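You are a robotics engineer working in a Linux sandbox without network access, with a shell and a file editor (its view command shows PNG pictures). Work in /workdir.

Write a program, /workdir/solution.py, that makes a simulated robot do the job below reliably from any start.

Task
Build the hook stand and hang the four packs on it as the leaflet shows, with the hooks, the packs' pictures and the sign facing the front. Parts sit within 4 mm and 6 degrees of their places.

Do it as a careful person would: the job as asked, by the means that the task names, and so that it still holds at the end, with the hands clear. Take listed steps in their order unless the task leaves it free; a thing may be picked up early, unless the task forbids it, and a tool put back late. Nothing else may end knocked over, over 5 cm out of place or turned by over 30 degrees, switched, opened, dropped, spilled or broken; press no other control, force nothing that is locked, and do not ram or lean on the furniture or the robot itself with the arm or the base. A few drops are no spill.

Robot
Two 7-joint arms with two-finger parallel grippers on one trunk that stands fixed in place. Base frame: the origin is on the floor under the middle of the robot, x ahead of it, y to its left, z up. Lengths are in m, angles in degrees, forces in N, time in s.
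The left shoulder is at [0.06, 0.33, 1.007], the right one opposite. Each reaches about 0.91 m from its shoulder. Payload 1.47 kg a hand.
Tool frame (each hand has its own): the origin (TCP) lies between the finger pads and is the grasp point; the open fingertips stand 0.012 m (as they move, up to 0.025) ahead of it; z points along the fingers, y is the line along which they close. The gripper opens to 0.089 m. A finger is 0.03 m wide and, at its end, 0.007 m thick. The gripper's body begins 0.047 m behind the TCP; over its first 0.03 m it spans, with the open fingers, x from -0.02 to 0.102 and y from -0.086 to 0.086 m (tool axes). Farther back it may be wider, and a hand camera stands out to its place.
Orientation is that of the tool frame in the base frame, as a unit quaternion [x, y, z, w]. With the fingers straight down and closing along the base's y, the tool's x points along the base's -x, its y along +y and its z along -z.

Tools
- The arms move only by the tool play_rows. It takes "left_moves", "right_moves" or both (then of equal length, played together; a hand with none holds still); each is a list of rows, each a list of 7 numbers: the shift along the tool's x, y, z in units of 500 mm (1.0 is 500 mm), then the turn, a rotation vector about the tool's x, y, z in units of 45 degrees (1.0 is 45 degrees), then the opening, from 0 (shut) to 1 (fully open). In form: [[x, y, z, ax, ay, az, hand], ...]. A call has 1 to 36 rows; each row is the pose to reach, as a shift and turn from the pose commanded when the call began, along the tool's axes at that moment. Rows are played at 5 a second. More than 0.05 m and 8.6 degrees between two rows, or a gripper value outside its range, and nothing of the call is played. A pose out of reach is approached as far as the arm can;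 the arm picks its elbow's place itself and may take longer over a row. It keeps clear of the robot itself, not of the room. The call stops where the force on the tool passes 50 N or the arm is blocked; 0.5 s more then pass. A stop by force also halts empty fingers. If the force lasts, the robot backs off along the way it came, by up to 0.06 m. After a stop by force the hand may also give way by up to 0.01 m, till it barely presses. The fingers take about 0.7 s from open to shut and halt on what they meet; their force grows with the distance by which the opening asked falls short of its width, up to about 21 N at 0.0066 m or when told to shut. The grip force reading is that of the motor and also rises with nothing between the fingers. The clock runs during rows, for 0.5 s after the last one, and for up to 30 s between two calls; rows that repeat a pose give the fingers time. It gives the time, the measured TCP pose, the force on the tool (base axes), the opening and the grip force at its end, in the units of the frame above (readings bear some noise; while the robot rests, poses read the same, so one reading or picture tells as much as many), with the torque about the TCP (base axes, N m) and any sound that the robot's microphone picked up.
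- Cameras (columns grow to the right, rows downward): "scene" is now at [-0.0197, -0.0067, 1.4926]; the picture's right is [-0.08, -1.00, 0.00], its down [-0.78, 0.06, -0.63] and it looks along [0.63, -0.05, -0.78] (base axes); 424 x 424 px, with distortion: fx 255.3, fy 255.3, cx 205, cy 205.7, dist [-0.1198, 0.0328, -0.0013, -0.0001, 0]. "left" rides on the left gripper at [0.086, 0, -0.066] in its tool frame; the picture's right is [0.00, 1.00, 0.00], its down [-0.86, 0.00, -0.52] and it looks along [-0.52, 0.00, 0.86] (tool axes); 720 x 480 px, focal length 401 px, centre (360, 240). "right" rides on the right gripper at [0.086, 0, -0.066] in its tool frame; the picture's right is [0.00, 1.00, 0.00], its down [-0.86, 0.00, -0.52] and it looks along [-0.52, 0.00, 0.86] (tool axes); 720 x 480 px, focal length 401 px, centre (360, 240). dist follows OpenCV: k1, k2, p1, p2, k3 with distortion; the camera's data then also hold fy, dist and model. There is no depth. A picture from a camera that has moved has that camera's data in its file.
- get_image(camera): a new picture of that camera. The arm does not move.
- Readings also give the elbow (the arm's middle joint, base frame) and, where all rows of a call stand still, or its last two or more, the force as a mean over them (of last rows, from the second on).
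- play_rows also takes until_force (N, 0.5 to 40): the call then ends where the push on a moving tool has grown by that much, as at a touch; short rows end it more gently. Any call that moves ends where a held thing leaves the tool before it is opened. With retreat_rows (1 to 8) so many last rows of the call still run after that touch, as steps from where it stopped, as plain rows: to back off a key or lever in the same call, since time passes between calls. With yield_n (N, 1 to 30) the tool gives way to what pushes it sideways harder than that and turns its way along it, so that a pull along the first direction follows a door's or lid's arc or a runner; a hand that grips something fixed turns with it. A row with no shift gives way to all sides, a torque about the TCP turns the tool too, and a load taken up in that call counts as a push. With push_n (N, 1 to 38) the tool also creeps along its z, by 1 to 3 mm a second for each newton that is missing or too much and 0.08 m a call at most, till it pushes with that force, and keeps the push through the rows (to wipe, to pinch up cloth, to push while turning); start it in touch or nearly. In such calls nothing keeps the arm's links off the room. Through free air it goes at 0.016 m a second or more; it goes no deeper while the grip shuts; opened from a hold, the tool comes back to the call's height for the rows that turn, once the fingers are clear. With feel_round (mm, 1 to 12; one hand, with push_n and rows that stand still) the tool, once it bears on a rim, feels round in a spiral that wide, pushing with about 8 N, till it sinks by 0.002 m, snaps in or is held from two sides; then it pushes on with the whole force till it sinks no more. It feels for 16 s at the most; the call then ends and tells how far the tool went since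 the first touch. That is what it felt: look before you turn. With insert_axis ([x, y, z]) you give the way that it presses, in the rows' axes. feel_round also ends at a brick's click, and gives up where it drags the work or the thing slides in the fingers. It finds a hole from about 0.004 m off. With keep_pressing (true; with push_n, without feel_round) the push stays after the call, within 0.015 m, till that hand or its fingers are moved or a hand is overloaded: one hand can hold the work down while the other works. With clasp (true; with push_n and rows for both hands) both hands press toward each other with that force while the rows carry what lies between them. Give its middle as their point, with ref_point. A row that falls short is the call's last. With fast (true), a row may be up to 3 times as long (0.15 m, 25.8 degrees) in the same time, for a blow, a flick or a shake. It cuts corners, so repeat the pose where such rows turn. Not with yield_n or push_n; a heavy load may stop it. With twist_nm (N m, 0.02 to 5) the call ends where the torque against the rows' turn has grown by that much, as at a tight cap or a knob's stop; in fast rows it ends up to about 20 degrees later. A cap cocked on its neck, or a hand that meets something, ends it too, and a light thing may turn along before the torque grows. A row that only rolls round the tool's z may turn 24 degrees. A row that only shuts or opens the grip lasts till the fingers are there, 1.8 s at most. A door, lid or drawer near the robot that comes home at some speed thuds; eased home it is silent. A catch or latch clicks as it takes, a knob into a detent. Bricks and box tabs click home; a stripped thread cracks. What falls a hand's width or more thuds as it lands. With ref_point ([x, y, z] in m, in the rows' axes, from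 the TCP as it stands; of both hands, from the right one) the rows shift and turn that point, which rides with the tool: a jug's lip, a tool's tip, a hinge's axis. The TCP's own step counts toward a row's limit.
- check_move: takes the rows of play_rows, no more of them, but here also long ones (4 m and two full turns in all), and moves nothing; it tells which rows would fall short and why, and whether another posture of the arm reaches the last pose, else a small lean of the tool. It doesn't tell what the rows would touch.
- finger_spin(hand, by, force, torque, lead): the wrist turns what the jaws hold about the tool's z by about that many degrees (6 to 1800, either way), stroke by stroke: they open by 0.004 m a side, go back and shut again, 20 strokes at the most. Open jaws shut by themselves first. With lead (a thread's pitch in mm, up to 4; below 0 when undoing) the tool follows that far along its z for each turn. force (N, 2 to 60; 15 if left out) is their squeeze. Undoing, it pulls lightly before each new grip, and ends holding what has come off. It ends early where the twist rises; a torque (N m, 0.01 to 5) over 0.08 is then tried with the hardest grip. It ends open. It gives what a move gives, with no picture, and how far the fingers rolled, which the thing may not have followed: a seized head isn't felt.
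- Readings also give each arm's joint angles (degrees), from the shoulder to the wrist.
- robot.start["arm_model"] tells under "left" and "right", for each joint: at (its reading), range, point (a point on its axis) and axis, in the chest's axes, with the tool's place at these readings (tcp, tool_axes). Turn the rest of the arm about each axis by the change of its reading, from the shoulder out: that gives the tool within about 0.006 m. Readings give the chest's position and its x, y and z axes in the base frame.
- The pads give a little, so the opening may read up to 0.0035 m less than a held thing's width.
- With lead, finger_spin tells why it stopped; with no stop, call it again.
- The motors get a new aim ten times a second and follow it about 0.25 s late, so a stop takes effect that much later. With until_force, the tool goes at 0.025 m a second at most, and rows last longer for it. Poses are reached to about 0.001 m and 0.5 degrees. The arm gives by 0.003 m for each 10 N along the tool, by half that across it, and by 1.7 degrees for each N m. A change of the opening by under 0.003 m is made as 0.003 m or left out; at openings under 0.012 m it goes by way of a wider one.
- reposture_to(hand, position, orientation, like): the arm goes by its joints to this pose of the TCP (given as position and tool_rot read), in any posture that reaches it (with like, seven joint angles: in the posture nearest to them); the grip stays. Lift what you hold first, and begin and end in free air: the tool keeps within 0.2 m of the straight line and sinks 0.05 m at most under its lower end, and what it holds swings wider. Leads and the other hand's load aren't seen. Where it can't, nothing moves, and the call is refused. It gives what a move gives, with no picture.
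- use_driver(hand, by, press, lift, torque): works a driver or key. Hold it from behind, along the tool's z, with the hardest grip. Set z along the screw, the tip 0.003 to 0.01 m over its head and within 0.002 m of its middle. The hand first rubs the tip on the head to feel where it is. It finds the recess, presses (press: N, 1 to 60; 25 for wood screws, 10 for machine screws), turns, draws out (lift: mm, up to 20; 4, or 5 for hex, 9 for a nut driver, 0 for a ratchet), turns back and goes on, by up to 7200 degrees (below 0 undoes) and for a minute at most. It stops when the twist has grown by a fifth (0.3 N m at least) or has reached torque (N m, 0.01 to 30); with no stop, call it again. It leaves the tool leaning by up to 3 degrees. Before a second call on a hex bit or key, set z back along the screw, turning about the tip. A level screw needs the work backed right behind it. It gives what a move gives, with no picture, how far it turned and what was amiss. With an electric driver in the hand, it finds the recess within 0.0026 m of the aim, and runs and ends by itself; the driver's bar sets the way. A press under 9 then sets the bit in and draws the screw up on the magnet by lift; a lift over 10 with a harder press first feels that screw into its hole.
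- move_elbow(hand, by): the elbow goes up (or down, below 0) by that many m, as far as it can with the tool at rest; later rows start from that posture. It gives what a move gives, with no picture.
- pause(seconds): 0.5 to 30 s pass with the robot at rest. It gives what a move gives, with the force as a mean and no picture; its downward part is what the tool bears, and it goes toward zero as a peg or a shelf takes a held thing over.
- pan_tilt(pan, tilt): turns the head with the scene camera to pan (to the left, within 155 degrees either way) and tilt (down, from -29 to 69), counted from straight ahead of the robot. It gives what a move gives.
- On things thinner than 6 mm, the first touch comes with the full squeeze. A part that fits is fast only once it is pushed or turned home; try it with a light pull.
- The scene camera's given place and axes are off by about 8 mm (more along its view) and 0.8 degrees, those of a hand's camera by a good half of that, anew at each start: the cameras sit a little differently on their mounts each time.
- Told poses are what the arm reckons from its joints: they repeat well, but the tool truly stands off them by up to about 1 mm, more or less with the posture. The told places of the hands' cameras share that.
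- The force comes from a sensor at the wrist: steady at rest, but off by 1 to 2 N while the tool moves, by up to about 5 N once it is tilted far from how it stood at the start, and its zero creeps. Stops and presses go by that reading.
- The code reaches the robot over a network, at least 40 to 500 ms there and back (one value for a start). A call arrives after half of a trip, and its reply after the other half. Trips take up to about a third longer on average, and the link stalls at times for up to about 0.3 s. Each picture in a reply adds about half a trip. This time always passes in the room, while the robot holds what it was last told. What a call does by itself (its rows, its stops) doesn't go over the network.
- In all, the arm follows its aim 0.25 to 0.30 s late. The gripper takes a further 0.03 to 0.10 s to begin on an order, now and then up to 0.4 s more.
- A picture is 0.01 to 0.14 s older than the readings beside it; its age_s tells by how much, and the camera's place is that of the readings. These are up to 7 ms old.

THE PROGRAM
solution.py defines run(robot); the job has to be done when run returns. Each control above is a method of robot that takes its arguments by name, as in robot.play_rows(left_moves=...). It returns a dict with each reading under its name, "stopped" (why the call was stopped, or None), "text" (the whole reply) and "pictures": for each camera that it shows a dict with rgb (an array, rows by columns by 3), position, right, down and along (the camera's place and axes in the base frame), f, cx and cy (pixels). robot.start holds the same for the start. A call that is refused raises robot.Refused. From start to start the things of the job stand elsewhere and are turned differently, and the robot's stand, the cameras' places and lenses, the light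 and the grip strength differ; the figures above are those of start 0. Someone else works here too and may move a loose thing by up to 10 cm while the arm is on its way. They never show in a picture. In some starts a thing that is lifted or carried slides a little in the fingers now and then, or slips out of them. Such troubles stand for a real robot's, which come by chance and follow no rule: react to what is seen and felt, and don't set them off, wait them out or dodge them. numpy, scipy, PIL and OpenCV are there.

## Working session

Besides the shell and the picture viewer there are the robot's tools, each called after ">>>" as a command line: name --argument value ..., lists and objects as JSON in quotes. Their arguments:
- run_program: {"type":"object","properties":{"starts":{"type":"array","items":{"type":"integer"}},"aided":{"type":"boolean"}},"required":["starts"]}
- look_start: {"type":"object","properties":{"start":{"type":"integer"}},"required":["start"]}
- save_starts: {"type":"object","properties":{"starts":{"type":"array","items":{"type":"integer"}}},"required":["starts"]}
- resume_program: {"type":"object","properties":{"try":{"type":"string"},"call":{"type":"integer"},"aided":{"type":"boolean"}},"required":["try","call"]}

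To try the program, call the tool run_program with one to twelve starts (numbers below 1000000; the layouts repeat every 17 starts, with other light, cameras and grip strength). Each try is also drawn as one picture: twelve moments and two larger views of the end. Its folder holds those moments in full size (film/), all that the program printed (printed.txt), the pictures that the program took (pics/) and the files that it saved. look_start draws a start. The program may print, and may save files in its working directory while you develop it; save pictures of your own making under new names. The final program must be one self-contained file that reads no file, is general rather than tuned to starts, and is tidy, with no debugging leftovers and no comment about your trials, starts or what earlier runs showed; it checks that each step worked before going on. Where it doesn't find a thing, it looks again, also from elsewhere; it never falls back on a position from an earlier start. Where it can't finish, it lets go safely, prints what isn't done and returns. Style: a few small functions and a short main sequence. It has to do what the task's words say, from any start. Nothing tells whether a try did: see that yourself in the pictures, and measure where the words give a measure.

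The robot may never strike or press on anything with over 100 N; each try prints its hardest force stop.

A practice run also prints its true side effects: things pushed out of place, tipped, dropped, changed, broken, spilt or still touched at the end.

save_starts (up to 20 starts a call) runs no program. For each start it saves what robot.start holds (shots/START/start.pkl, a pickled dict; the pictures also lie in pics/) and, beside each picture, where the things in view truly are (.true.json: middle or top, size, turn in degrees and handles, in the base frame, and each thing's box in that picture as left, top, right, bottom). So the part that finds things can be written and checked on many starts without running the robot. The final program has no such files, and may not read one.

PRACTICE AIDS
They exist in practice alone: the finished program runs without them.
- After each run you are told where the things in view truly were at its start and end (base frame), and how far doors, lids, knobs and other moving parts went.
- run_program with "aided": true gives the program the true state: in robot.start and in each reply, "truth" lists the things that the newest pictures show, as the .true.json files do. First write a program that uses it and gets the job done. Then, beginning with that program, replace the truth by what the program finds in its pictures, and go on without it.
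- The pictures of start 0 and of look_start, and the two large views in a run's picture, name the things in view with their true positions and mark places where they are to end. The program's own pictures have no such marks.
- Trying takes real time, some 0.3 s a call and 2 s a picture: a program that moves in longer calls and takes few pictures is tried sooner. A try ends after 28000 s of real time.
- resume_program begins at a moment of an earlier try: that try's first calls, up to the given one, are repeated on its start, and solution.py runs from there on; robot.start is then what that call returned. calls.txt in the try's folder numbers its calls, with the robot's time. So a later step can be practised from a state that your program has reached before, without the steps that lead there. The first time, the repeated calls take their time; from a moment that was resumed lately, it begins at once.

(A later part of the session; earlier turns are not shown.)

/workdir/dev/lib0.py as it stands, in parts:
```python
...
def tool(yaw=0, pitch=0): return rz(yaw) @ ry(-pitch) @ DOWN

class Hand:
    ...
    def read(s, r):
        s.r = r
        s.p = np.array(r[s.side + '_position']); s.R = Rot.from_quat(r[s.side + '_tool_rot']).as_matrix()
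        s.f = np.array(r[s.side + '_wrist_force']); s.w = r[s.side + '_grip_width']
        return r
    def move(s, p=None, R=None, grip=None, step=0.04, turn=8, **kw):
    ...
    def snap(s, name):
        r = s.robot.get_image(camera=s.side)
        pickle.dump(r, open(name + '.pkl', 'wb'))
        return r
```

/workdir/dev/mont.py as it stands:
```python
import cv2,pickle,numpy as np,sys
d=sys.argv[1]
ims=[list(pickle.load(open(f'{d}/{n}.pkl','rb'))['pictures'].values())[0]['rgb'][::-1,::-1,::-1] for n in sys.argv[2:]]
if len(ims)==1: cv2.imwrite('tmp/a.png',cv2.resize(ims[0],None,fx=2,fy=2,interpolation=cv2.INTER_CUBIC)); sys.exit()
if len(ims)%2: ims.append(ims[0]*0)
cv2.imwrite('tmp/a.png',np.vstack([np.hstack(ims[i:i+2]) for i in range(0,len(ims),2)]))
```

View /workdir/tmp/b.png

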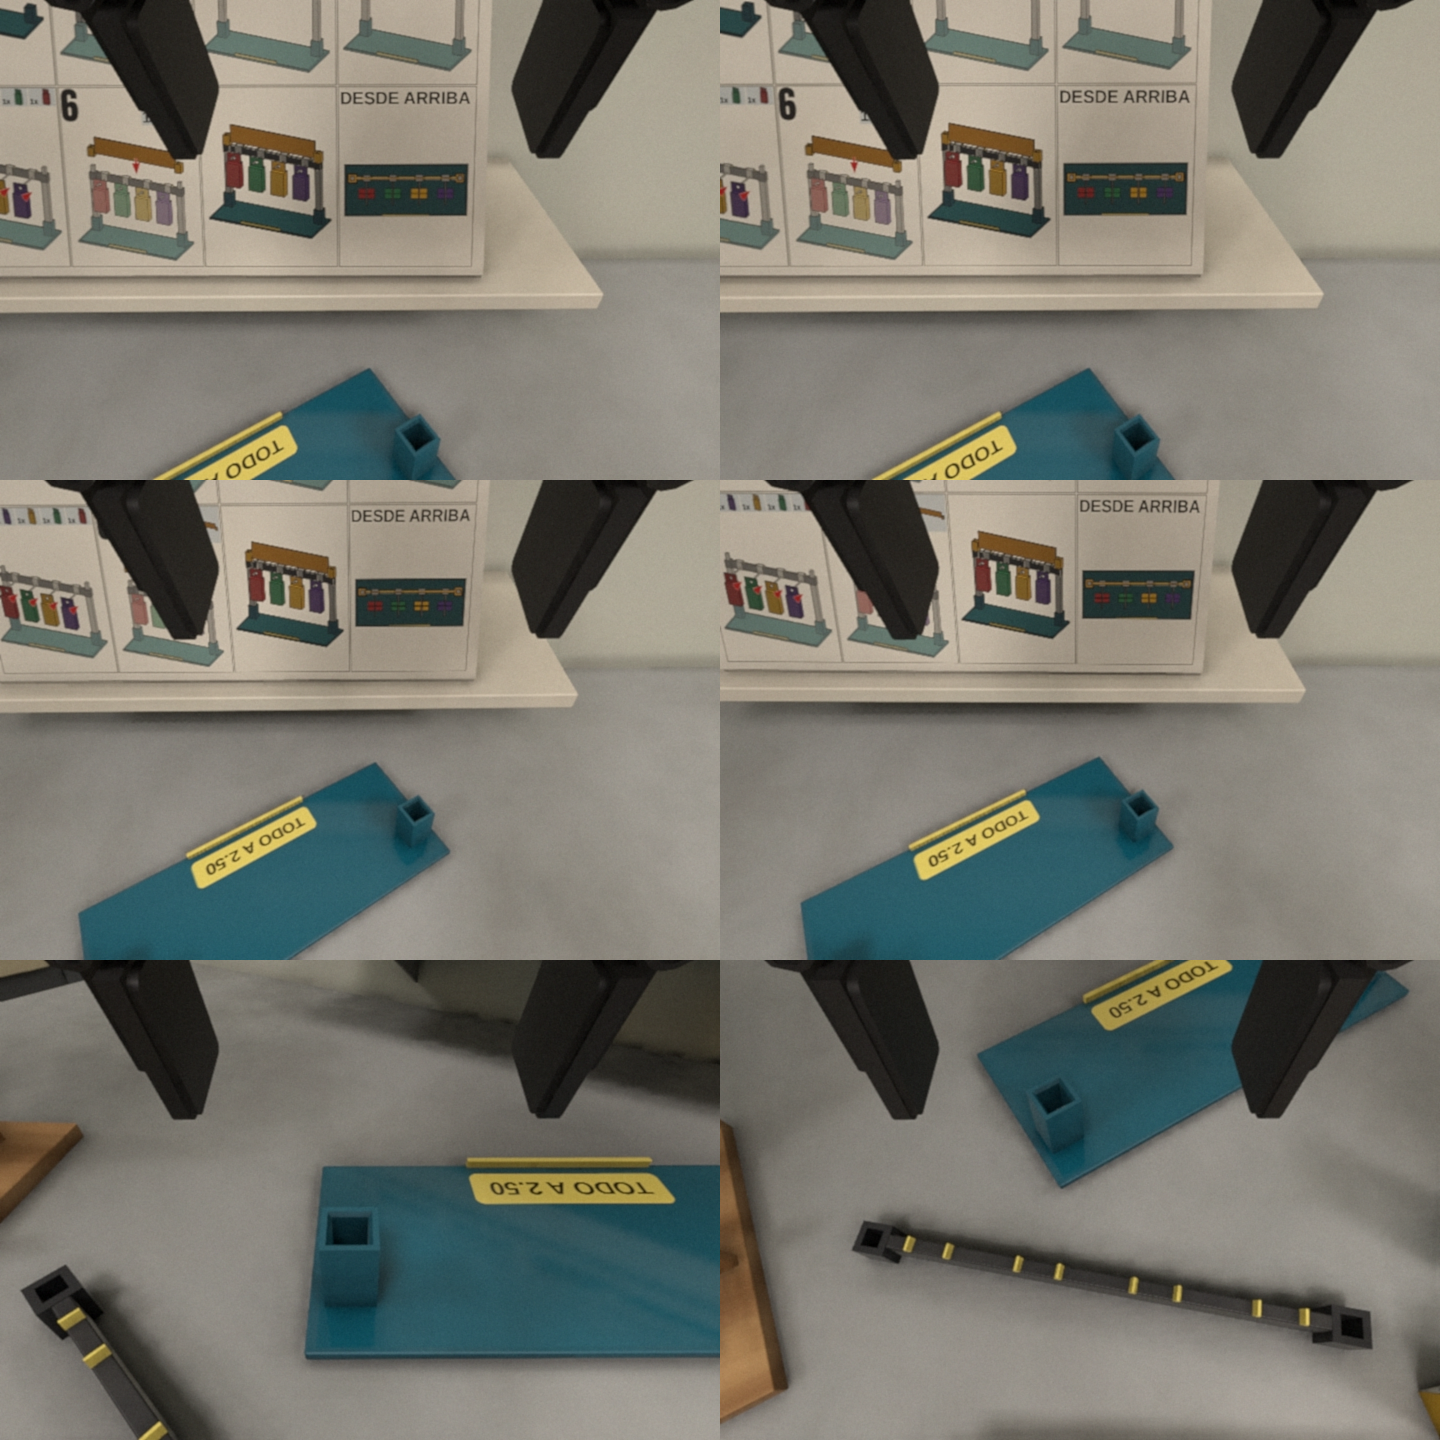

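View /workdir/tmp/c.png

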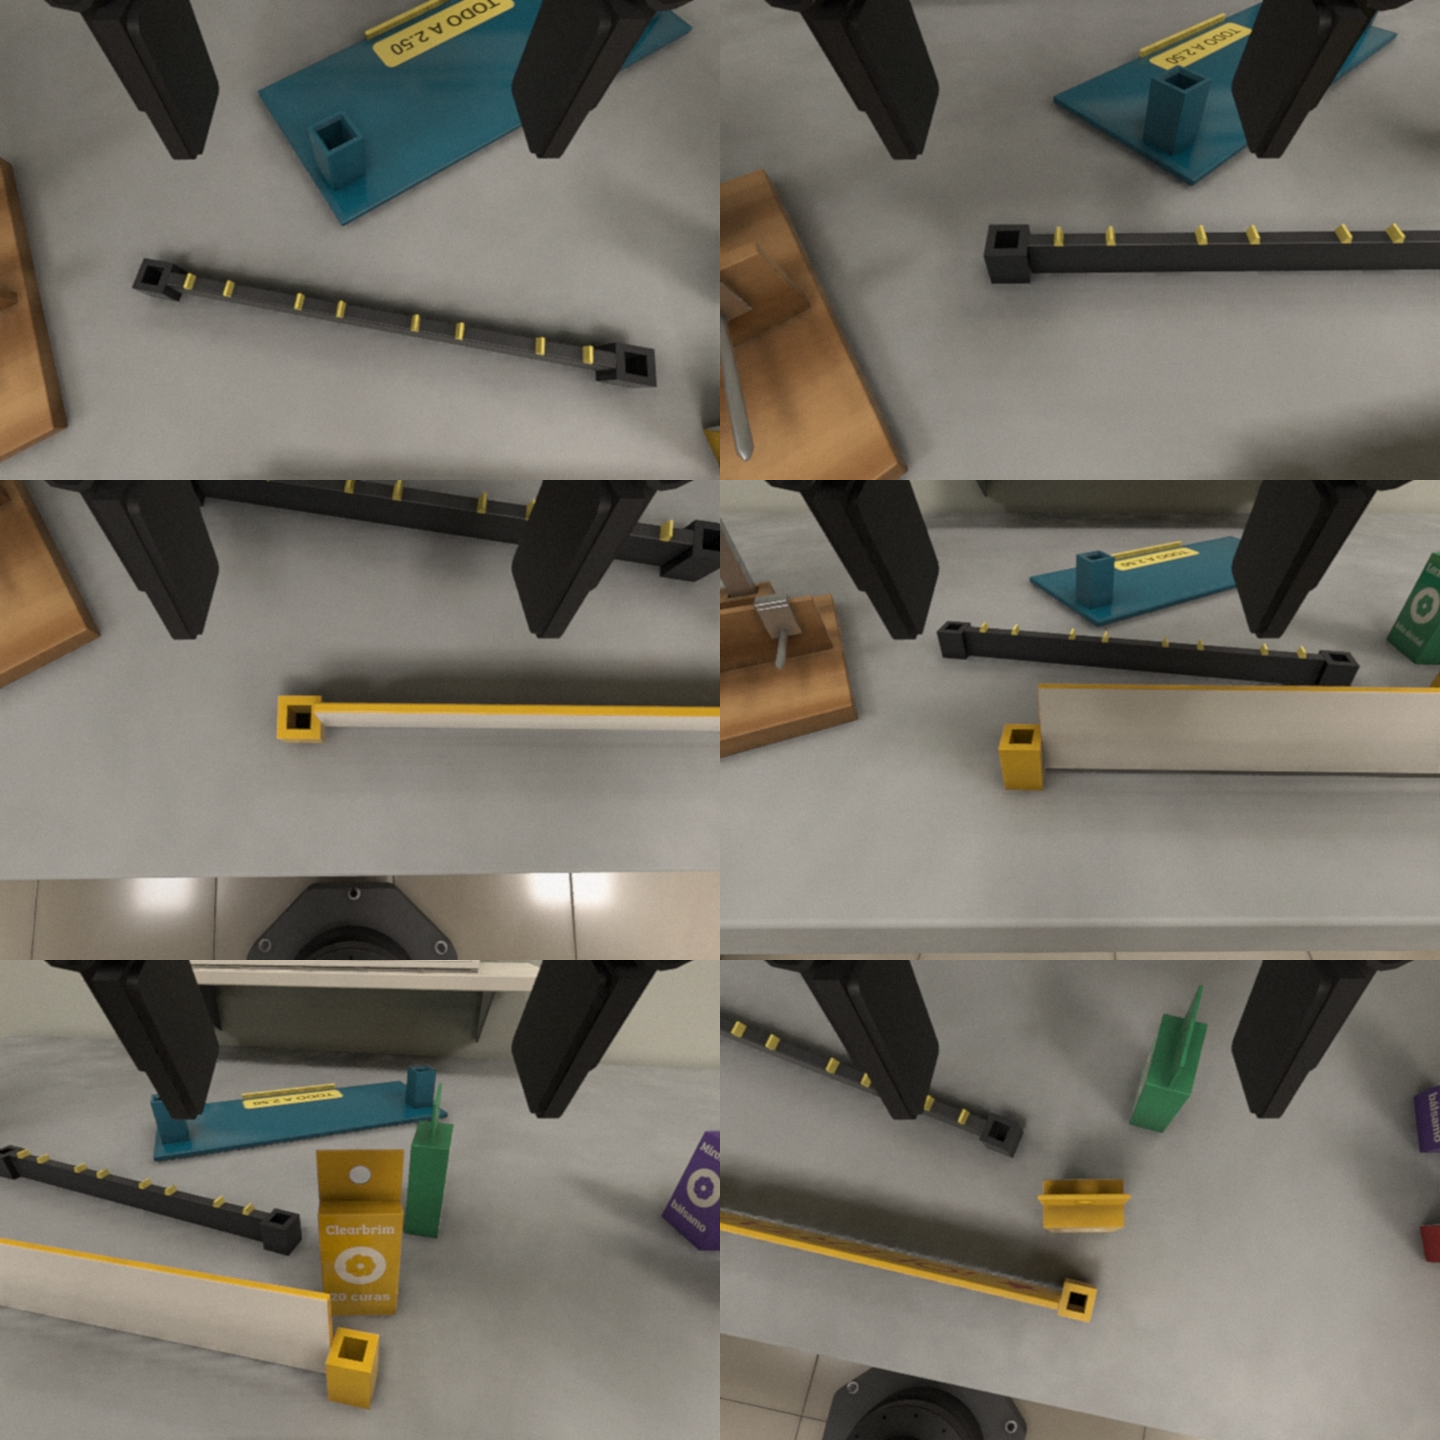

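View /workdir/tmp/a.png

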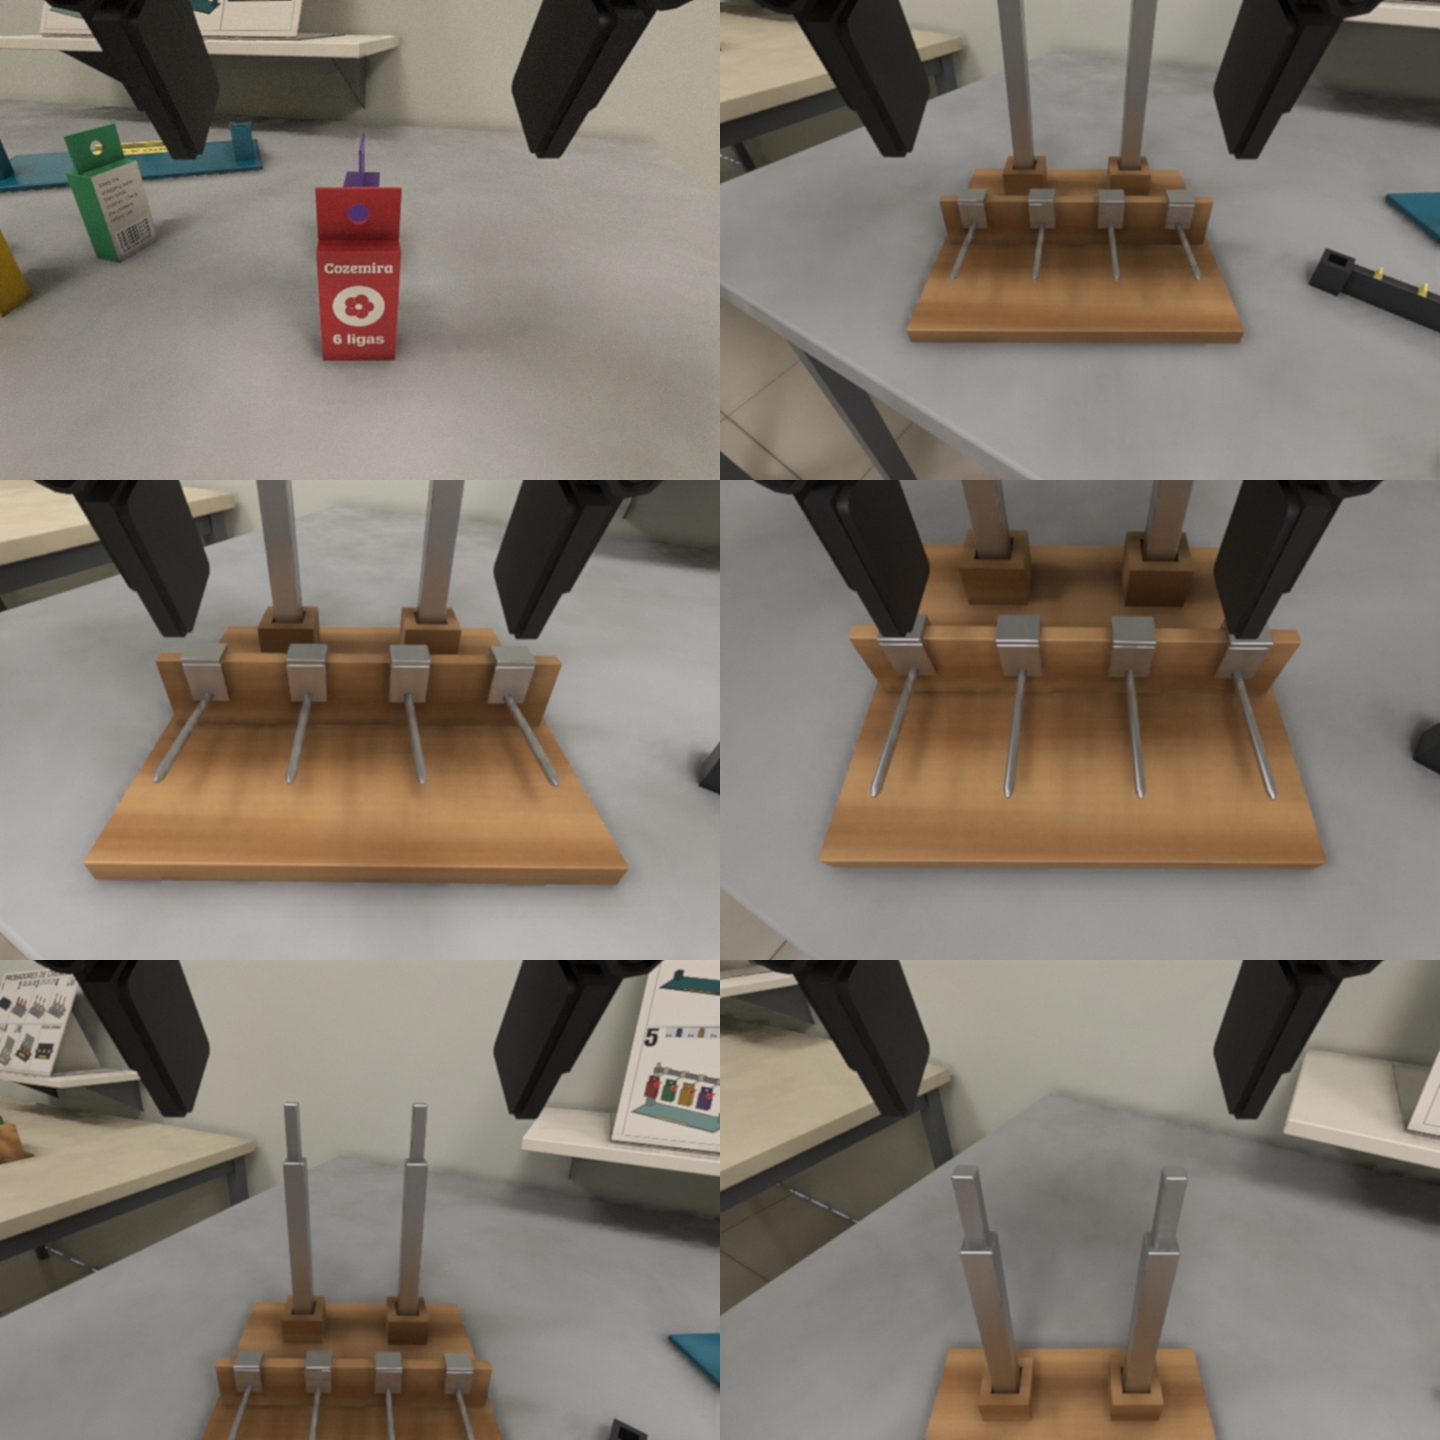

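View /workdir/runs/004_start0/film.png

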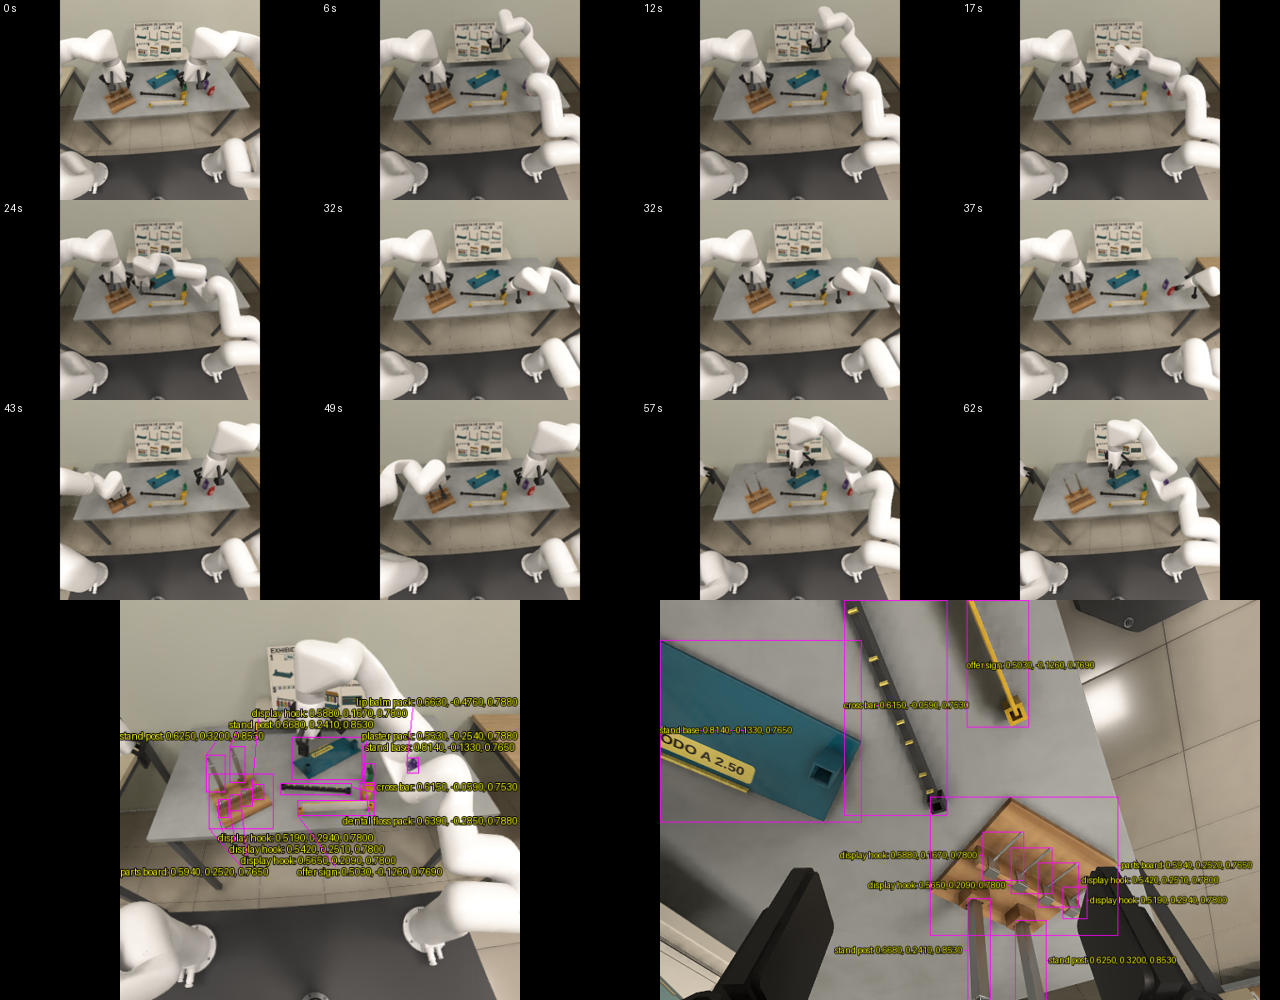

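```bash
cd /workdir; cat > dev/lib1.py <<'EOF'
def pose(R=np.eye(3), p=(0, 0, 0)):
    T = np.eye(4); T[:3, :3] = R; T[:3, 3] = p
    return T
def skew(v): return np.array([[0, -v[2], v[1]], [v[2], 0, -v[0]], [-v[1], v[0], 0]])
class Chain:
    def __init__(s, start, side):
        m = start['arm_model'][side]
        C, c = np.array(start['chest axes']).T, np.array(start['chest position'])
        s.zero = np.radians(m['at']); s.lo, s.hi = np.radians(m['range']).T
        s.pts = np.array(m['point']) @ C.T + c
        s.axes = np.array(m['axis']) @ C.T; s.axes /= np.linalg.norm(s.axes, axis=1)[:, None]
        s.K = np.array([skew(a) for a in s.axes]); s.K2 = s.K @ s.K
        s.tool = pose(Rot.from_quat(start[side + '_tool_rot']).as_matrix(), start[side + '_position'])
    def fk(s, q):
        d = (q - s.zero)[:, None, None]
        E = np.eye(3) + np.sin(d) * s.K + (1 - np.cos(d)) * s.K2
        R, p = np.eye(3), np.zeros(3); P, A = np.empty((7, 3)), np.empty((7, 3))
        for i in range(7):
            P[i], A[i] = R @ s.pts[i] + p, R @ s.axes[i]
            R = R @ E[i]; p = P[i] - R @ s.pts[i]
        return pose(R, p) @ s.tool, P, A
    def ik(s, T, q):
        q = q.copy(); lo, hi = s.lo + .1, s.hi - .1; lo[3] = np.radians(30)
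        for it in range(40):
            F, P, A = s.fk(q)
            e = np.r_[T[:3, 3] - F[:3, 3], .3 * cv2.Rodrigues(T[:3, :3] @ F[:3, :3].T)[0].ravel()]
            J = np.vstack([np.cross(A, F[:3, 3] - P).T, .3 * A.T])
            pull = np.zeros(7); w = np.zeros(7); w[2] = 1; pull[2] = -q[2]
            over = np.clip(q, lo + .2, hi - .2) - q; over[3] = 0
            w[over != 0] = 5; pull[over != 0] = over[over != 0]
            w = w * (.03 if it < 12 else .003)
            dq = np.linalg.solve(J.T @ J + np.diag(w * w) + (1e-5 + .3 * e @ e) * np.eye(7), J.T @ e + w * w * pull)
            q = np.clip(q + dq, lo, hi)
            if it > 12 and e @ e < 1e-7: return q
        return None
    def solve(s, T):
        a = T[:3, 3] - .247 * T[:3, 2] - s.pts[0]
        q = np.radians([0, 0, 0, 90, 0, 70, 0.]); q[0] = np.arctan2(a[1], a[0]) * s.axes[0, 2]
        F, P, A = s.fk(q)
        b = P[4] - P[0]; q[0] += (np.arctan2(a[1], a[0]) - np.arctan2(b[1], b[0])) * s.axes[0, 2]
        F, P, A = s.fk(q)
        D = F[:3, :3].T @ T[:3, :3]
        q[6] = np.arctan2(D[1, 0] - D[0, 1], D[0, 0] + D[1, 1]) * np.sign(A[6] @ F[:3, 2])
        return s.ik(T, q)
def go(h, p, R):
    q = h.chain.solve(pose(R, p))
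    if q is None: print('no ik', p); return False
    t0 = time.time()
    try:
        r = h.read(h.robot.reposture_to(hand=h.side, position=[float(x) for x in p], orientation=Rot.from_matrix(R).as_quat().tolist(), like=np.degrees(q).tolist()))
    except h.robot.Refused as e:
        print('refused', e, np.degrees(q).round()); return False
    qq = np.array(r[h.side + '_joint angles'])
    print(h.side, 't', r['t'], round(time.time() - t0, 1), 'err', np.round((h.p - p) * 1000, 1), r['stopped'], np.degrees(q).round(), (qq - np.degrees(q)).round(), 'fk', ((h.chain.fk(np.radians(qq))[0][:3, 3] - h.p) * 1000).round(1), list(r['pictures']))
    return True
def view(h, name, target, dist, yaw, pitch, up=0):
    R = tool(yaw, pitch)
    p = np.array(target) - R @ np.array([-.517, 0, .856]) * dist - R @ np.array([.086, 0, -.066])
    if go(h, p + [0, 0, up], R):
        if up: h.move(p, R)
        h.snap(name)
        r = pickle.load(open(name + '.pkl', 'rb')); r.update({k: v for k, v in h.r.items() if k not in r}); pickle.dump(r, open(name + '.pkl', 'wb'))
        if up: h.move(p + [0, 0, up], R)
EOF
cat dev/lib0.py dev/lib1.py - > solution.py <<'EOF'
def run(robot):
    L, R = Hand(robot, 'left'), Hand(robot, 'right')
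    for h in L, R: h.chain = Chain(robot.start, h.side)
    go(L, [0.35, 0.55, 1.1], tool(180, 0))
    go(R, [0.5, -0.3, 1.1], tool(0, 0))
    view(R, 'leaf4', [0.985, -0.25, 0.95], 0.17, 0, 25)
    for k, (yaw, pitch) in enumerate([(0, 10), (-60, 0), (-120, -15), (180, -30), (120, -20), (70, 10)]):
        view(R, f'rbase{k}', [0.72, -0.08, 0.76], 0.32, yaw, pitch)
    view(R, 'sock0', [0.713, -0.037, 0.79], 0.14, 212, -30)
    view(R, 'bar0', [0.592, -0.19, 0.76], 0.16, 170, -30, .1)
    view(R, 'bar1', [0.615, -0.06, 0.76], 0.2, 170, -30, .1)
    view(R, 'bar2', [0.63, 0.03, 0.76], 0.15, 170, 10, .1)
    view(R, 'sign0', [0.503, 0.0, 0.77], 0.16, 179, -31, .1)
    view(R, 'sign1', [0.503, -0.1, 0.77], 0.25, 179, 10, .1)
    view(R, 'pack0', [0.586, -0.497, 0.81], 0.17, 197, -31, .1)
    view(R, 'pack1', [0.586, -0.497, 0.81], 0.17, -73, 10, .1)
    view(R, 'pack2', [0.586, -0.497, 0.81], 0.15, 17, 35, .1)
    view(R, 'pack3', [0.586, -0.497, 0.81], 0.17, 107, 10, .1)
    go(R, [0.35, -0.55, 1.1], tool(180, 0))
    for k, (yaw, pitch) in enumerate([(0, 10), (60, 0), (120, -25), (180, -30), (-120, -10), (-70, 10)]):
        view(L, f'lbase{k}', [0.72, -0.04, 0.76], 0.36, yaw, pitch)
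    view(L, 'hook0', [0.52, 0.30, 0.78], 0.15, -61, 30, .2)
    view(L, 'hook1', [0.53, 0.30, 0.78], 0.14, -61, 0, .2)
    view(L, 'post0', [0.625, 0.32, 0.9], 0.22, -61, 30, .1)
    view(L, 'post1', [0.646, 0.28, 0.954], 0.16, 209, -31, .05)
    view(L, 'hook2', [0.55, 0.23, 0.78], 0.15, 29, 0, .2)
    view(L, 'hook3', [0.55, 0.23, 0.78], 0.2, 29, -25, .2)
    view(L, 'post2', [0.646, 0.28, 0.88], 0.25, 29, 30, .1)
    go(L, [0.45, 0.15, 1.05], tool(0, 0))
    view(R, 'grip0', [0.45, 0.15, 1.12], 0.36, 90, 59)
    go(L, [0.45, 0.15, 1.05], tool(-90, 0))
    R.snap('grip1')
    L.move(grip=0.45); R.snap('grip2'); L.snap('own2')
    L.move(grip=0.12); R.snap('grip3'); L.snap('own3')
EOF
```

```text
(no output)
```

>>> run_program --starts '[0]' --aided true

```text
start 0: the program ran to its end; ended at 143 s after 92 calls; force stops 0; side effects: none; picture: runs/005_start0/film.png
truly, at the start (base frame, m): stand base middle [0.814, -0.133, 0.765], turned 122.0 degrees; stand post middle [0.625, 0.32, 0.853], turned -61.0 degrees; stand post middle [0.668, 0.241, 0.853], turned -61.0 degrees; cross bar middle [0.615, -0.059, 0.753], turned 80.0 degrees; display hook middle [0.519, 0.294, 0.78], turned -61.0 degrees; display hook middle [0.542, 0.251, 0.78], turned -61.0 degrees; display hook middle [0.565, 0.209, 0.78], turned -61.0 degrees; display hook middle [0.588, 0.167, 0.78], turned -61.0 degrees; hair tie pack middle [0.586, -0.497, 0.788], turned -73.0 degrees; dental floss pack middle [0.639, -0.285, 0.788], turned 177.0 degrees; plaster pack middle [0.553, -0.254, 0.788], turned -78.0 degrees; lip balm pack middle [0.663, -0.476, 0.788], turned -167.0 degrees; offer sign middle [0.503, -0.126, 0.769], turned 89.0 degrees; parts board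 middle [0.594, 0.252, 0.765], turned -61.0 degrees
truly, at the end (base frame, m): stand base middle [0.814, -0.133, 0.765], turned 122.0 degrees; stand post middle [0.624, 0.32, 0.853], turned -62.0 degrees; stand post middle [0.668, 0.241, 0.853], turned -61.0 degrees; cross bar middle [0.615, -0.059, 0.753], turned 80.0 degrees; display hook middle [0.519, 0.294, 0.78], turned -61.0 degrees; display hook middle [0.542, 0.251, 0.78], turned -61.0 degrees; display hook middle [0.565, 0.209, 0.78], turned -61.0 degrees; display hook middle [0.588, 0.167, 0.78], turned -61.0 degrees; hair tie pack middle [0.586, -0.497, 0.788], turned -73.0 degrees; dental floss pack middle [0.639, -0.285, 0.788], turned 177.0 degrees; plaster pack middle [0.553, -0.253, 0.788], turned -78.0 degrees; lip balm pack middle [0.663, -0.476, 0.788], turned -167.0 degrees; offer sign middle [0.503, -0.126, 0.769], turned 89.0 degrees; parts board middle [0.594, 0.252, 0.765], turned -61.0 degrees
7.3 err [ 0.1  1.2 -0.3] f [ 0.5 -0.3  0.1] w 0.0888 None [-5.1, -0.1, 9.9, 106.0, 0.4, 74.3, 123.7]
left t 98.9 1.5 err [-0.1 -0.3  0.3] None [-19.   3.  -0.  99.  31.  75.  93.] [ 2.  0. -2. -0.  0.  0.  0.] fk [ 0.2 -0.3 -0.3] []
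left t 100.3 err [0.2 0.5 0.5] f [-0.2 -0.1  0.4] w 0.0888 None [-16.8, 5.4, -1.3, 111.3, 33.9, 61.5, 84.7]
left t 102.0 err [ 0.4  0.6 -0.8] f [ 0.5  0.  -0.1] w 0.0888 None [-17.2, 3.3, -2.2, 98.4, 31.0, 75.3, 92.5]
left t 104.3 1.3 err [-0.4 -0.2  0.7] None [ 14.  -2.  -0. 113. -28.  49.  57.] [-13.  -0.  13.   0.   1.  -0.  -0.] fk [ 0.1 -0.7  0.2] []
left t 105.5 err [-0.1 -0.1 -0.5] f [-0.4 -0.1  0.6] w 0.0888 None [-0.1, 0.2, 13.1, 118.1, -31.0, 42.3, 61.8]
left t 107.0 err [0.  0.1 0.1] f [-0.2 -0.2  0.1] w 0.0888 None [0.3, -2.1, 13.2, 112.6, -26.8, 49.0, 56.8]
left t 111.8 2.6 err [-0.2  0.  -0.1] None [  11.    5.   -0.   98.   -0.   76. -140.] [-3. -0.  3.  0. -0. -0.  0.] fk [ 0.1 -0.   0.8] []
left t 113.6 err [-0.4 -0.1  0.5] f [ 0.3 -0.4 -0.1] w 0.0888 None [10.0, 16.1, 0.9, 118.3, -0.4, 45.6, -139.6]
left t 115.7 err [ 0.1  0.2 -0.9] f [ 0.6  0.3 -0.2] w 0.0888 None [9.1, 5.2, 1.9, 98.5, -0.3, 76.2, -139.8]
left t 117.5 1.1 err [0.1 0.2 0.2] None [   3.   33.    0.   53.   14.  116. -145.] [-1. -0.  2.  0. -1. -0.  1.] fk [0.2 0.2 0.4] []
left t 119.5 err [-0.8 -0.6  0.6] f [ 0.  -0.1  0.9] w 0.0888 None [4.0, 31.8, -0.4, 86.3, 13.3, 83.8, -151.9]
left t 121.6 err [ 0.1  0.2 -0.9] f [ 0.2  0.  -0.1] w 0.0888 None [1.6, 32.1, 1.9, 53.3, 13.3, 115.3, -144.0]
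left t 123.9 1.2 err [ 0.1  0.1 -0.3] None [  21.  -12.   -0.  118.  -27.   56. -119.] [-4. -0.  4.  0.  1. -1. -1.] fk [-0.1 -0.7  0.9] []
left t 125.3 err [-0.6 -0.3  0.2] f [ 0.1 -0.1 -0.1] w 0.0888 None [15.3, -7.6, 3.5, 129.8, -32.7, 41.6, -110.5]
left t 127.1 err [-0.3 -0.5  0.9] f [0.3 0.  0.3] w 0.0888 None [16.7, -11.6, 3.8, 117.9, -26.6, 56.3, -118.6]
left t 128.8 1.0 err [-0.2  0.2  0.4] None [  25.  -10.    0.  114.   -0.   76. -155.] [-1. -0.  1. -0. -0.  0. -0.] fk [ 0.2 -0.2  0.7] []
right t 132.1 1.8 err [0.7 0.  0.4] None [  3. -17.  -0. 120.  60.  81.  80.] [-1.  0.  1. -0.  0.  0.  0.] fk [-0.3  0.1 -0.2] []
left t 138.7 3.4 err [0.1 0.  0.8] None [ 25. -10.   0. 114.  -0.  76. 115.] [-5. -0.  5. -0.  1. -0. -1.] fk [ 0.4 -0.2  0.4] []
left t 140.4 err [0. 0. 0.] f [ 0.4  0.2 -0.3] w 0.0404 None [19.5, -9.9, 4.7, 113.8, 0.9, 75.8, 113.8]
left t 142.3 err [0. 0. 0.] f [ 0.5  0.1 -0.2] w 0.0104 None [19.5, -9.9, 4.7, 113.8, 0.9, 75.8, 113.8]
```

```bash
cd /workdir; grep -v " w 0" runs/005_start0/printed.txt | cut -c1-150 | head -30; ls runs/005_start0/*.pkl | xargs -n1 basename | tr '\n' ' '; python3 dev/mont.py runs/005_start0 leaf4 hook0 grip0 grip1 grip2 grip3
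```

```text
left t 3.1 1.7 err [-0.2  0.1  0.3] None [-37. -22.   0. 117.   0.  85. -37.] [ 1. -0. -1. -0. -0.  0.  0.] fk [ 0.2 -0.3  0.2] []
right t 4.5 0.7 err [ 0.3 -0.6  0.9] None [  82.  -21.  -65.  102.  -19.   88. -160.] [ 3. -2. -1. -0. -2.  1.  2.] fk [-0.3 -0.4  0. ] []
no ik [ 0.94968047 -0.25        1.02127085]
right t 6.8 1.2 err [ 0.   0.  -1.6] None [  26.   19.    0.   97.   -5.   55. -151.] [ 0.  0.  0. -0.  0.  0.  0.] fk [-0.5  1.   0.6] []
no ik [ 0.68028    -0.01120294  0.96792   ]
right t 10.3 1.5 err [-0.2 -0.5 -0.3] None [ 19.  47.   0.  50.  10.  72. -43.] [ 0.  0. -1. -1.  0.  1. -0.] fk [ 1.1 -0.6  0.6] []
right t 13.2 1.2 err [-0.2  0.1  0.3] None [ 24.  21.  -0.  97. -21.  35.  39.] [ 1. -0. -1. -0.  1.  0. -1.] fk [ 0.7 -1.   0.9] []
no ik [ 0.72176818 -0.08306257  0.98255097]
right t 16.1 1.2 err [-0.3 -0.6 -0.2] None [ 10.  30.   0.  80.  10.  65. 116.] [ 1. -0. -2.  0.  1.  0. -1.] fk [-0.2  0.4  0.6] []
right t 20.2 1.8 err [0.5 0.1 0.1] None [ 24.  35.   0. 105.  19.  11. -26.] [-1.  0.  1. -0. -2.  0.  1.] fk [0.2 0.1 0.3] []
right t 23.1 1.3 err [ 0.1 -0.1  0.3] None [ 18.  -1.  -0. 135. -38.  23.  61.] [ 3. -0. -3.  0.  0. -0. -0.] fk [ 0.2 -0.5  0.3] []
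right t 27.8 0.9 err [-0.   0.5  0.1] None [ 33.  10.  -0. 114. -34.  38.  67.] [-5.  0.  5. -0. -1.  1.  0.] fk [ 0.3 -0.9  0.4] []
no ik [0.63247583 0.02956344 0.92291933]
right t 33.0 1.0 err [0.8 0.  0.2] None [ 45.   1.  -0. 130. -42.  33.  78.] [-6.  0.  6. -0.  0.  0. -0.] fk [ 0.3 -0.6  0.6] []
right t 39.8 1.0 err [-0.3  0.4 -0.5] None [22. 25. -0. 75.  4. 89. 23.] [-0.  0.  0. -0. -0.  0.  0.] fk [ 0.5 -1.3 -0.2] []
right t 45.8 1.4 err [ 0.  -0.3 -0.1] None [-26.  -4.   0. 128.  35.  37. -68.] [ 2.  0. -2. -0. -0.  0. -0.] fk [ 0.4 -0.4  0.8] []
right t 50.8 1.0 err [1.  0.2 0.4] None [ -13.    9.   -0.  104.  -10.   62. -116.] [-2. -0.  3. -0. -0. -0.  0.] fk [0.4 0.1 0.4] []
right t 59.3 2.5 err [ 0.5 -0.3  0. ] None [-25.  -2.  -0. 130.  44.  33. 105.] [ 9. -0. -8.  0.  0. -0.  0.] fk [0.1 0.4 0.1] []
right t 65.3 1.0 err [ 0.3 -0.3  0.5] None [-22.  23.   0.  83.   8.  81.  49.] [ 2. -0. -2.  0.  1. -0. -1.] fk [-0.8 -0.1 -0.1] []
right t 71.3 1.3 err [-0.3 -0.1  0.2] None [-37. -22.  -0. 117.   0.  85. -37.] [ 2.  0. -1. -0. -0.  0.  1.] fk [ 0.5 -0.8  0.4] []
left t 75.1 2.0 err [ 0.3  0.8 -0.3] None [  37.   27.    0.   81.   -7.   64. -140.] [-1. -0.  2.  0. -1. -0.  0.] fk [-0.2  0.2  0.3] []
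no ik [ 0.66994    -0.12670646  1.00216   ]
left t 79.1 2.2 err [-0.1  0.5  0.2] None [ 25.  43.  -0.  54.  16.  63. -40.] [ 1.  0. -1. -0.  1.  0. -1.] fk [-0.1 -0.8  0.5] []
left t 82.0 1.5 err [-0.   0.3  0.4] None [ 35.  33.   0.  73. -21.  51.  45.] [ 1. -0. -1.  0.  0. -0.  0.] fk [ 0.1 -0.1 -0.1] []
no ik [0.74827415 0.00897227 1.0158667 ]
left t 84.9 1.4 err [-0.6  0.3  0.4] None [ 19.  33.   0.  72.   8.  70. 126.] [ 0. -0. -1.  0.  0. -0. -0.] fk [-0.1 -1.  -0. ] []
left t 87.5 1.3 err [0.2 0.1 0. ] None [-12. -14.   0. 126.  32.  63.  94.] [-0.  0. -0. -0.  0.  0.  0.] fk [0.  0.4 0. ] []
left t 93.4 1.1 err [-0.4  0.4 -0.3] None [  5.  -0.  -0. 106.  -0.  74. 124.] [-11.  -0.  11.   0.   0.  -0.   0.] fk [ 0.5 -0.3  0.8] []
left t 98.9 1.5 err [-0.1 -0.3  0.3] None [-19.   3.  -0.  99.  31.  75.  93.] [ 2.  0. -2. -0.  0.  0.  0.] fk [ 0.2 -0.3 -0.3] []
left t 104.3 1.3 err [-0.4 -0.2  0.7] None [ 14.  -2.  -0. 113. -28.  49.  57.] [-13.  -0.  13.   0.   1.  -0.  -0.] fk [ 0.1 -0.7  0.2] []
bar0.pkl bar1.pkl grip0.pkl grip1.pkl grip2.pkl grip3.pkl hook0.pkl hook1.pkl hook2.pkl hook3.pkl lbase0.pkl lbase2.pkl lbase3.pkl lbase5.pkl own2.pkl own3.pkl pack0.pkl pack1.pkl pack2.pkl pack3.pkl post0.pkl post1.pkl post2.pkl rbase0.pkl rbase2.pkl rbase3.pkl rbase5.pkl sign0.pkl sign1.pkl sock0.pkl Traceback (most recent call last):
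  File "/workdir/dev/mont.py", line 3, in <module>
    ims=[list(pickle.load(open(f'{d}/{n}.pkl','rb'))['pictures'].values())[0]['rgb'][::-1,::-1,::-1] for n in sys.argv[2:]]
                          ~~~~^^^^^^^^^^^^^^^^^^^^^
FileNotFoundError: [Errno 2] No such file or directory: 'runs/005_start0/leaf4.pkl'
```

View /workdir/tmp/a.png

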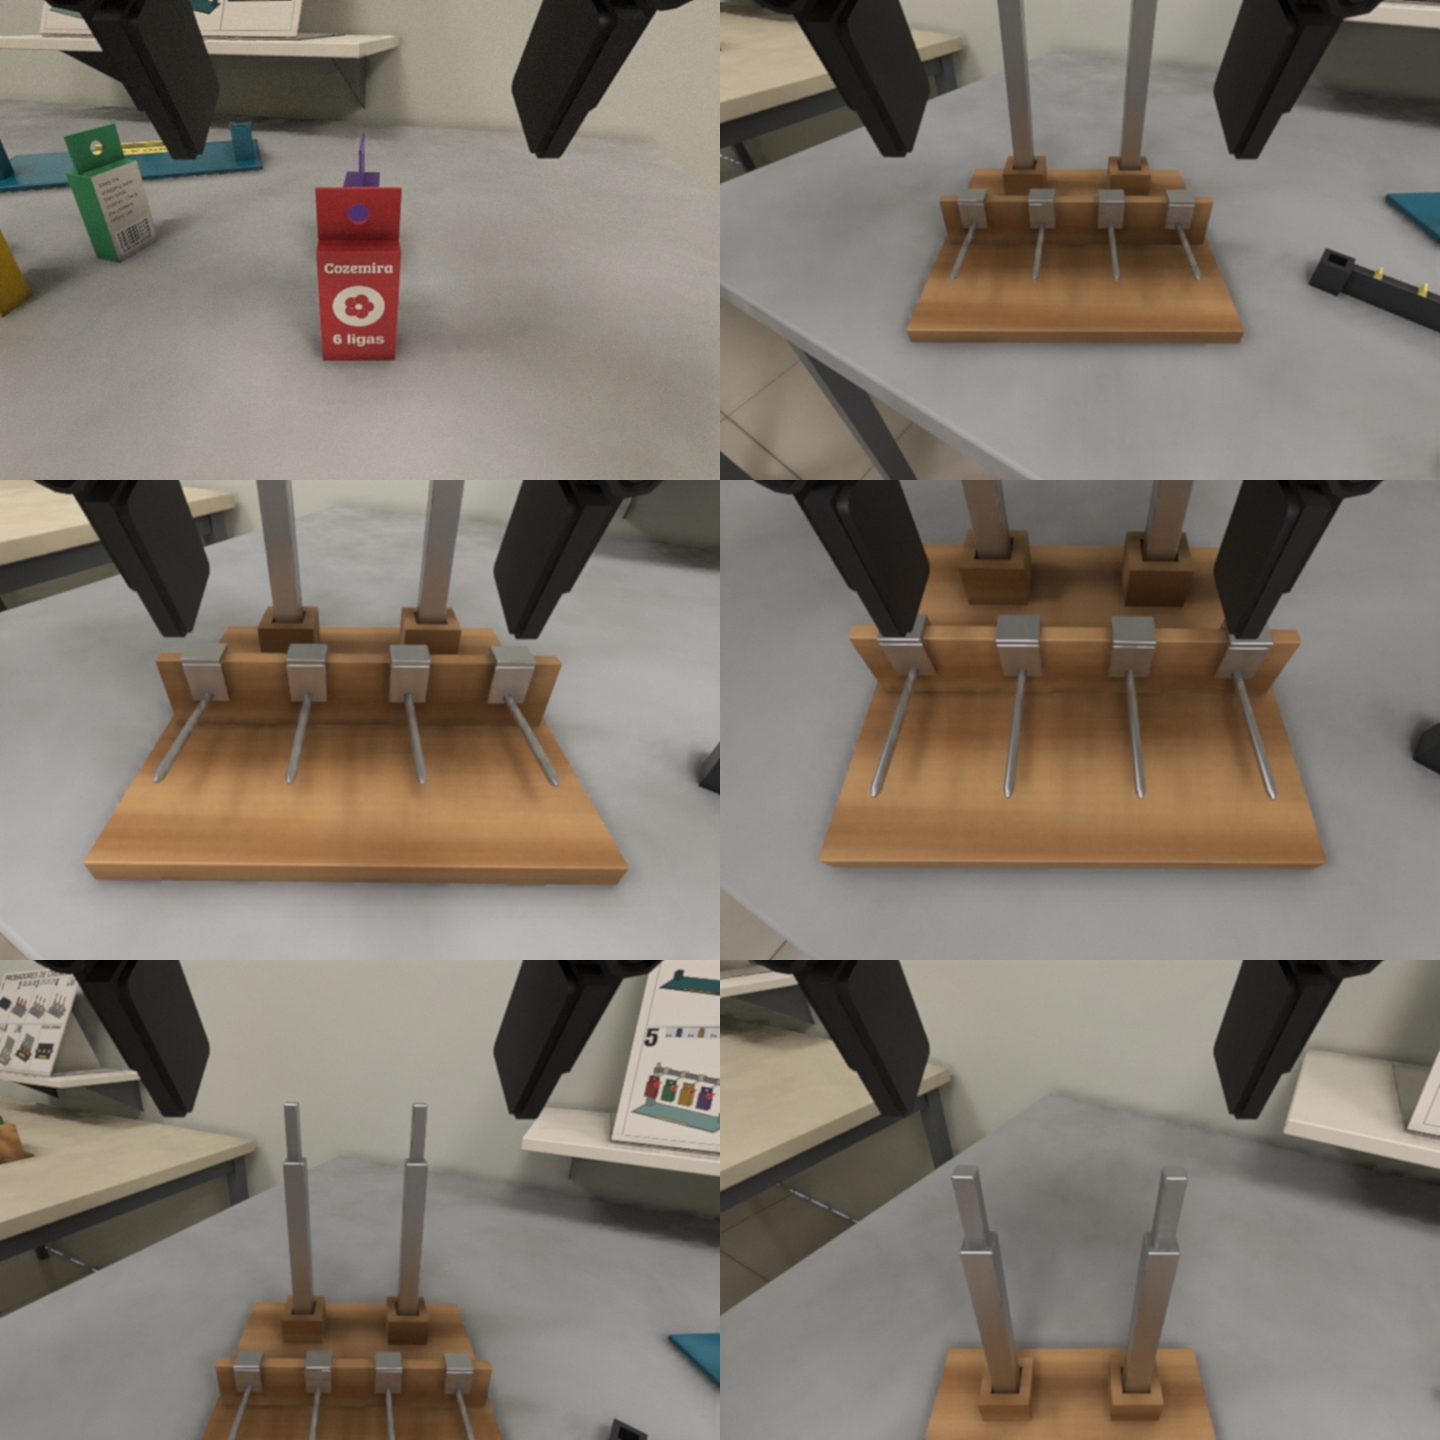

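```bash
cd /workdir; python3 dev/mont.py runs/005_start0 hook0 grip0 grip1 grip3
```

```text
(no output)
```

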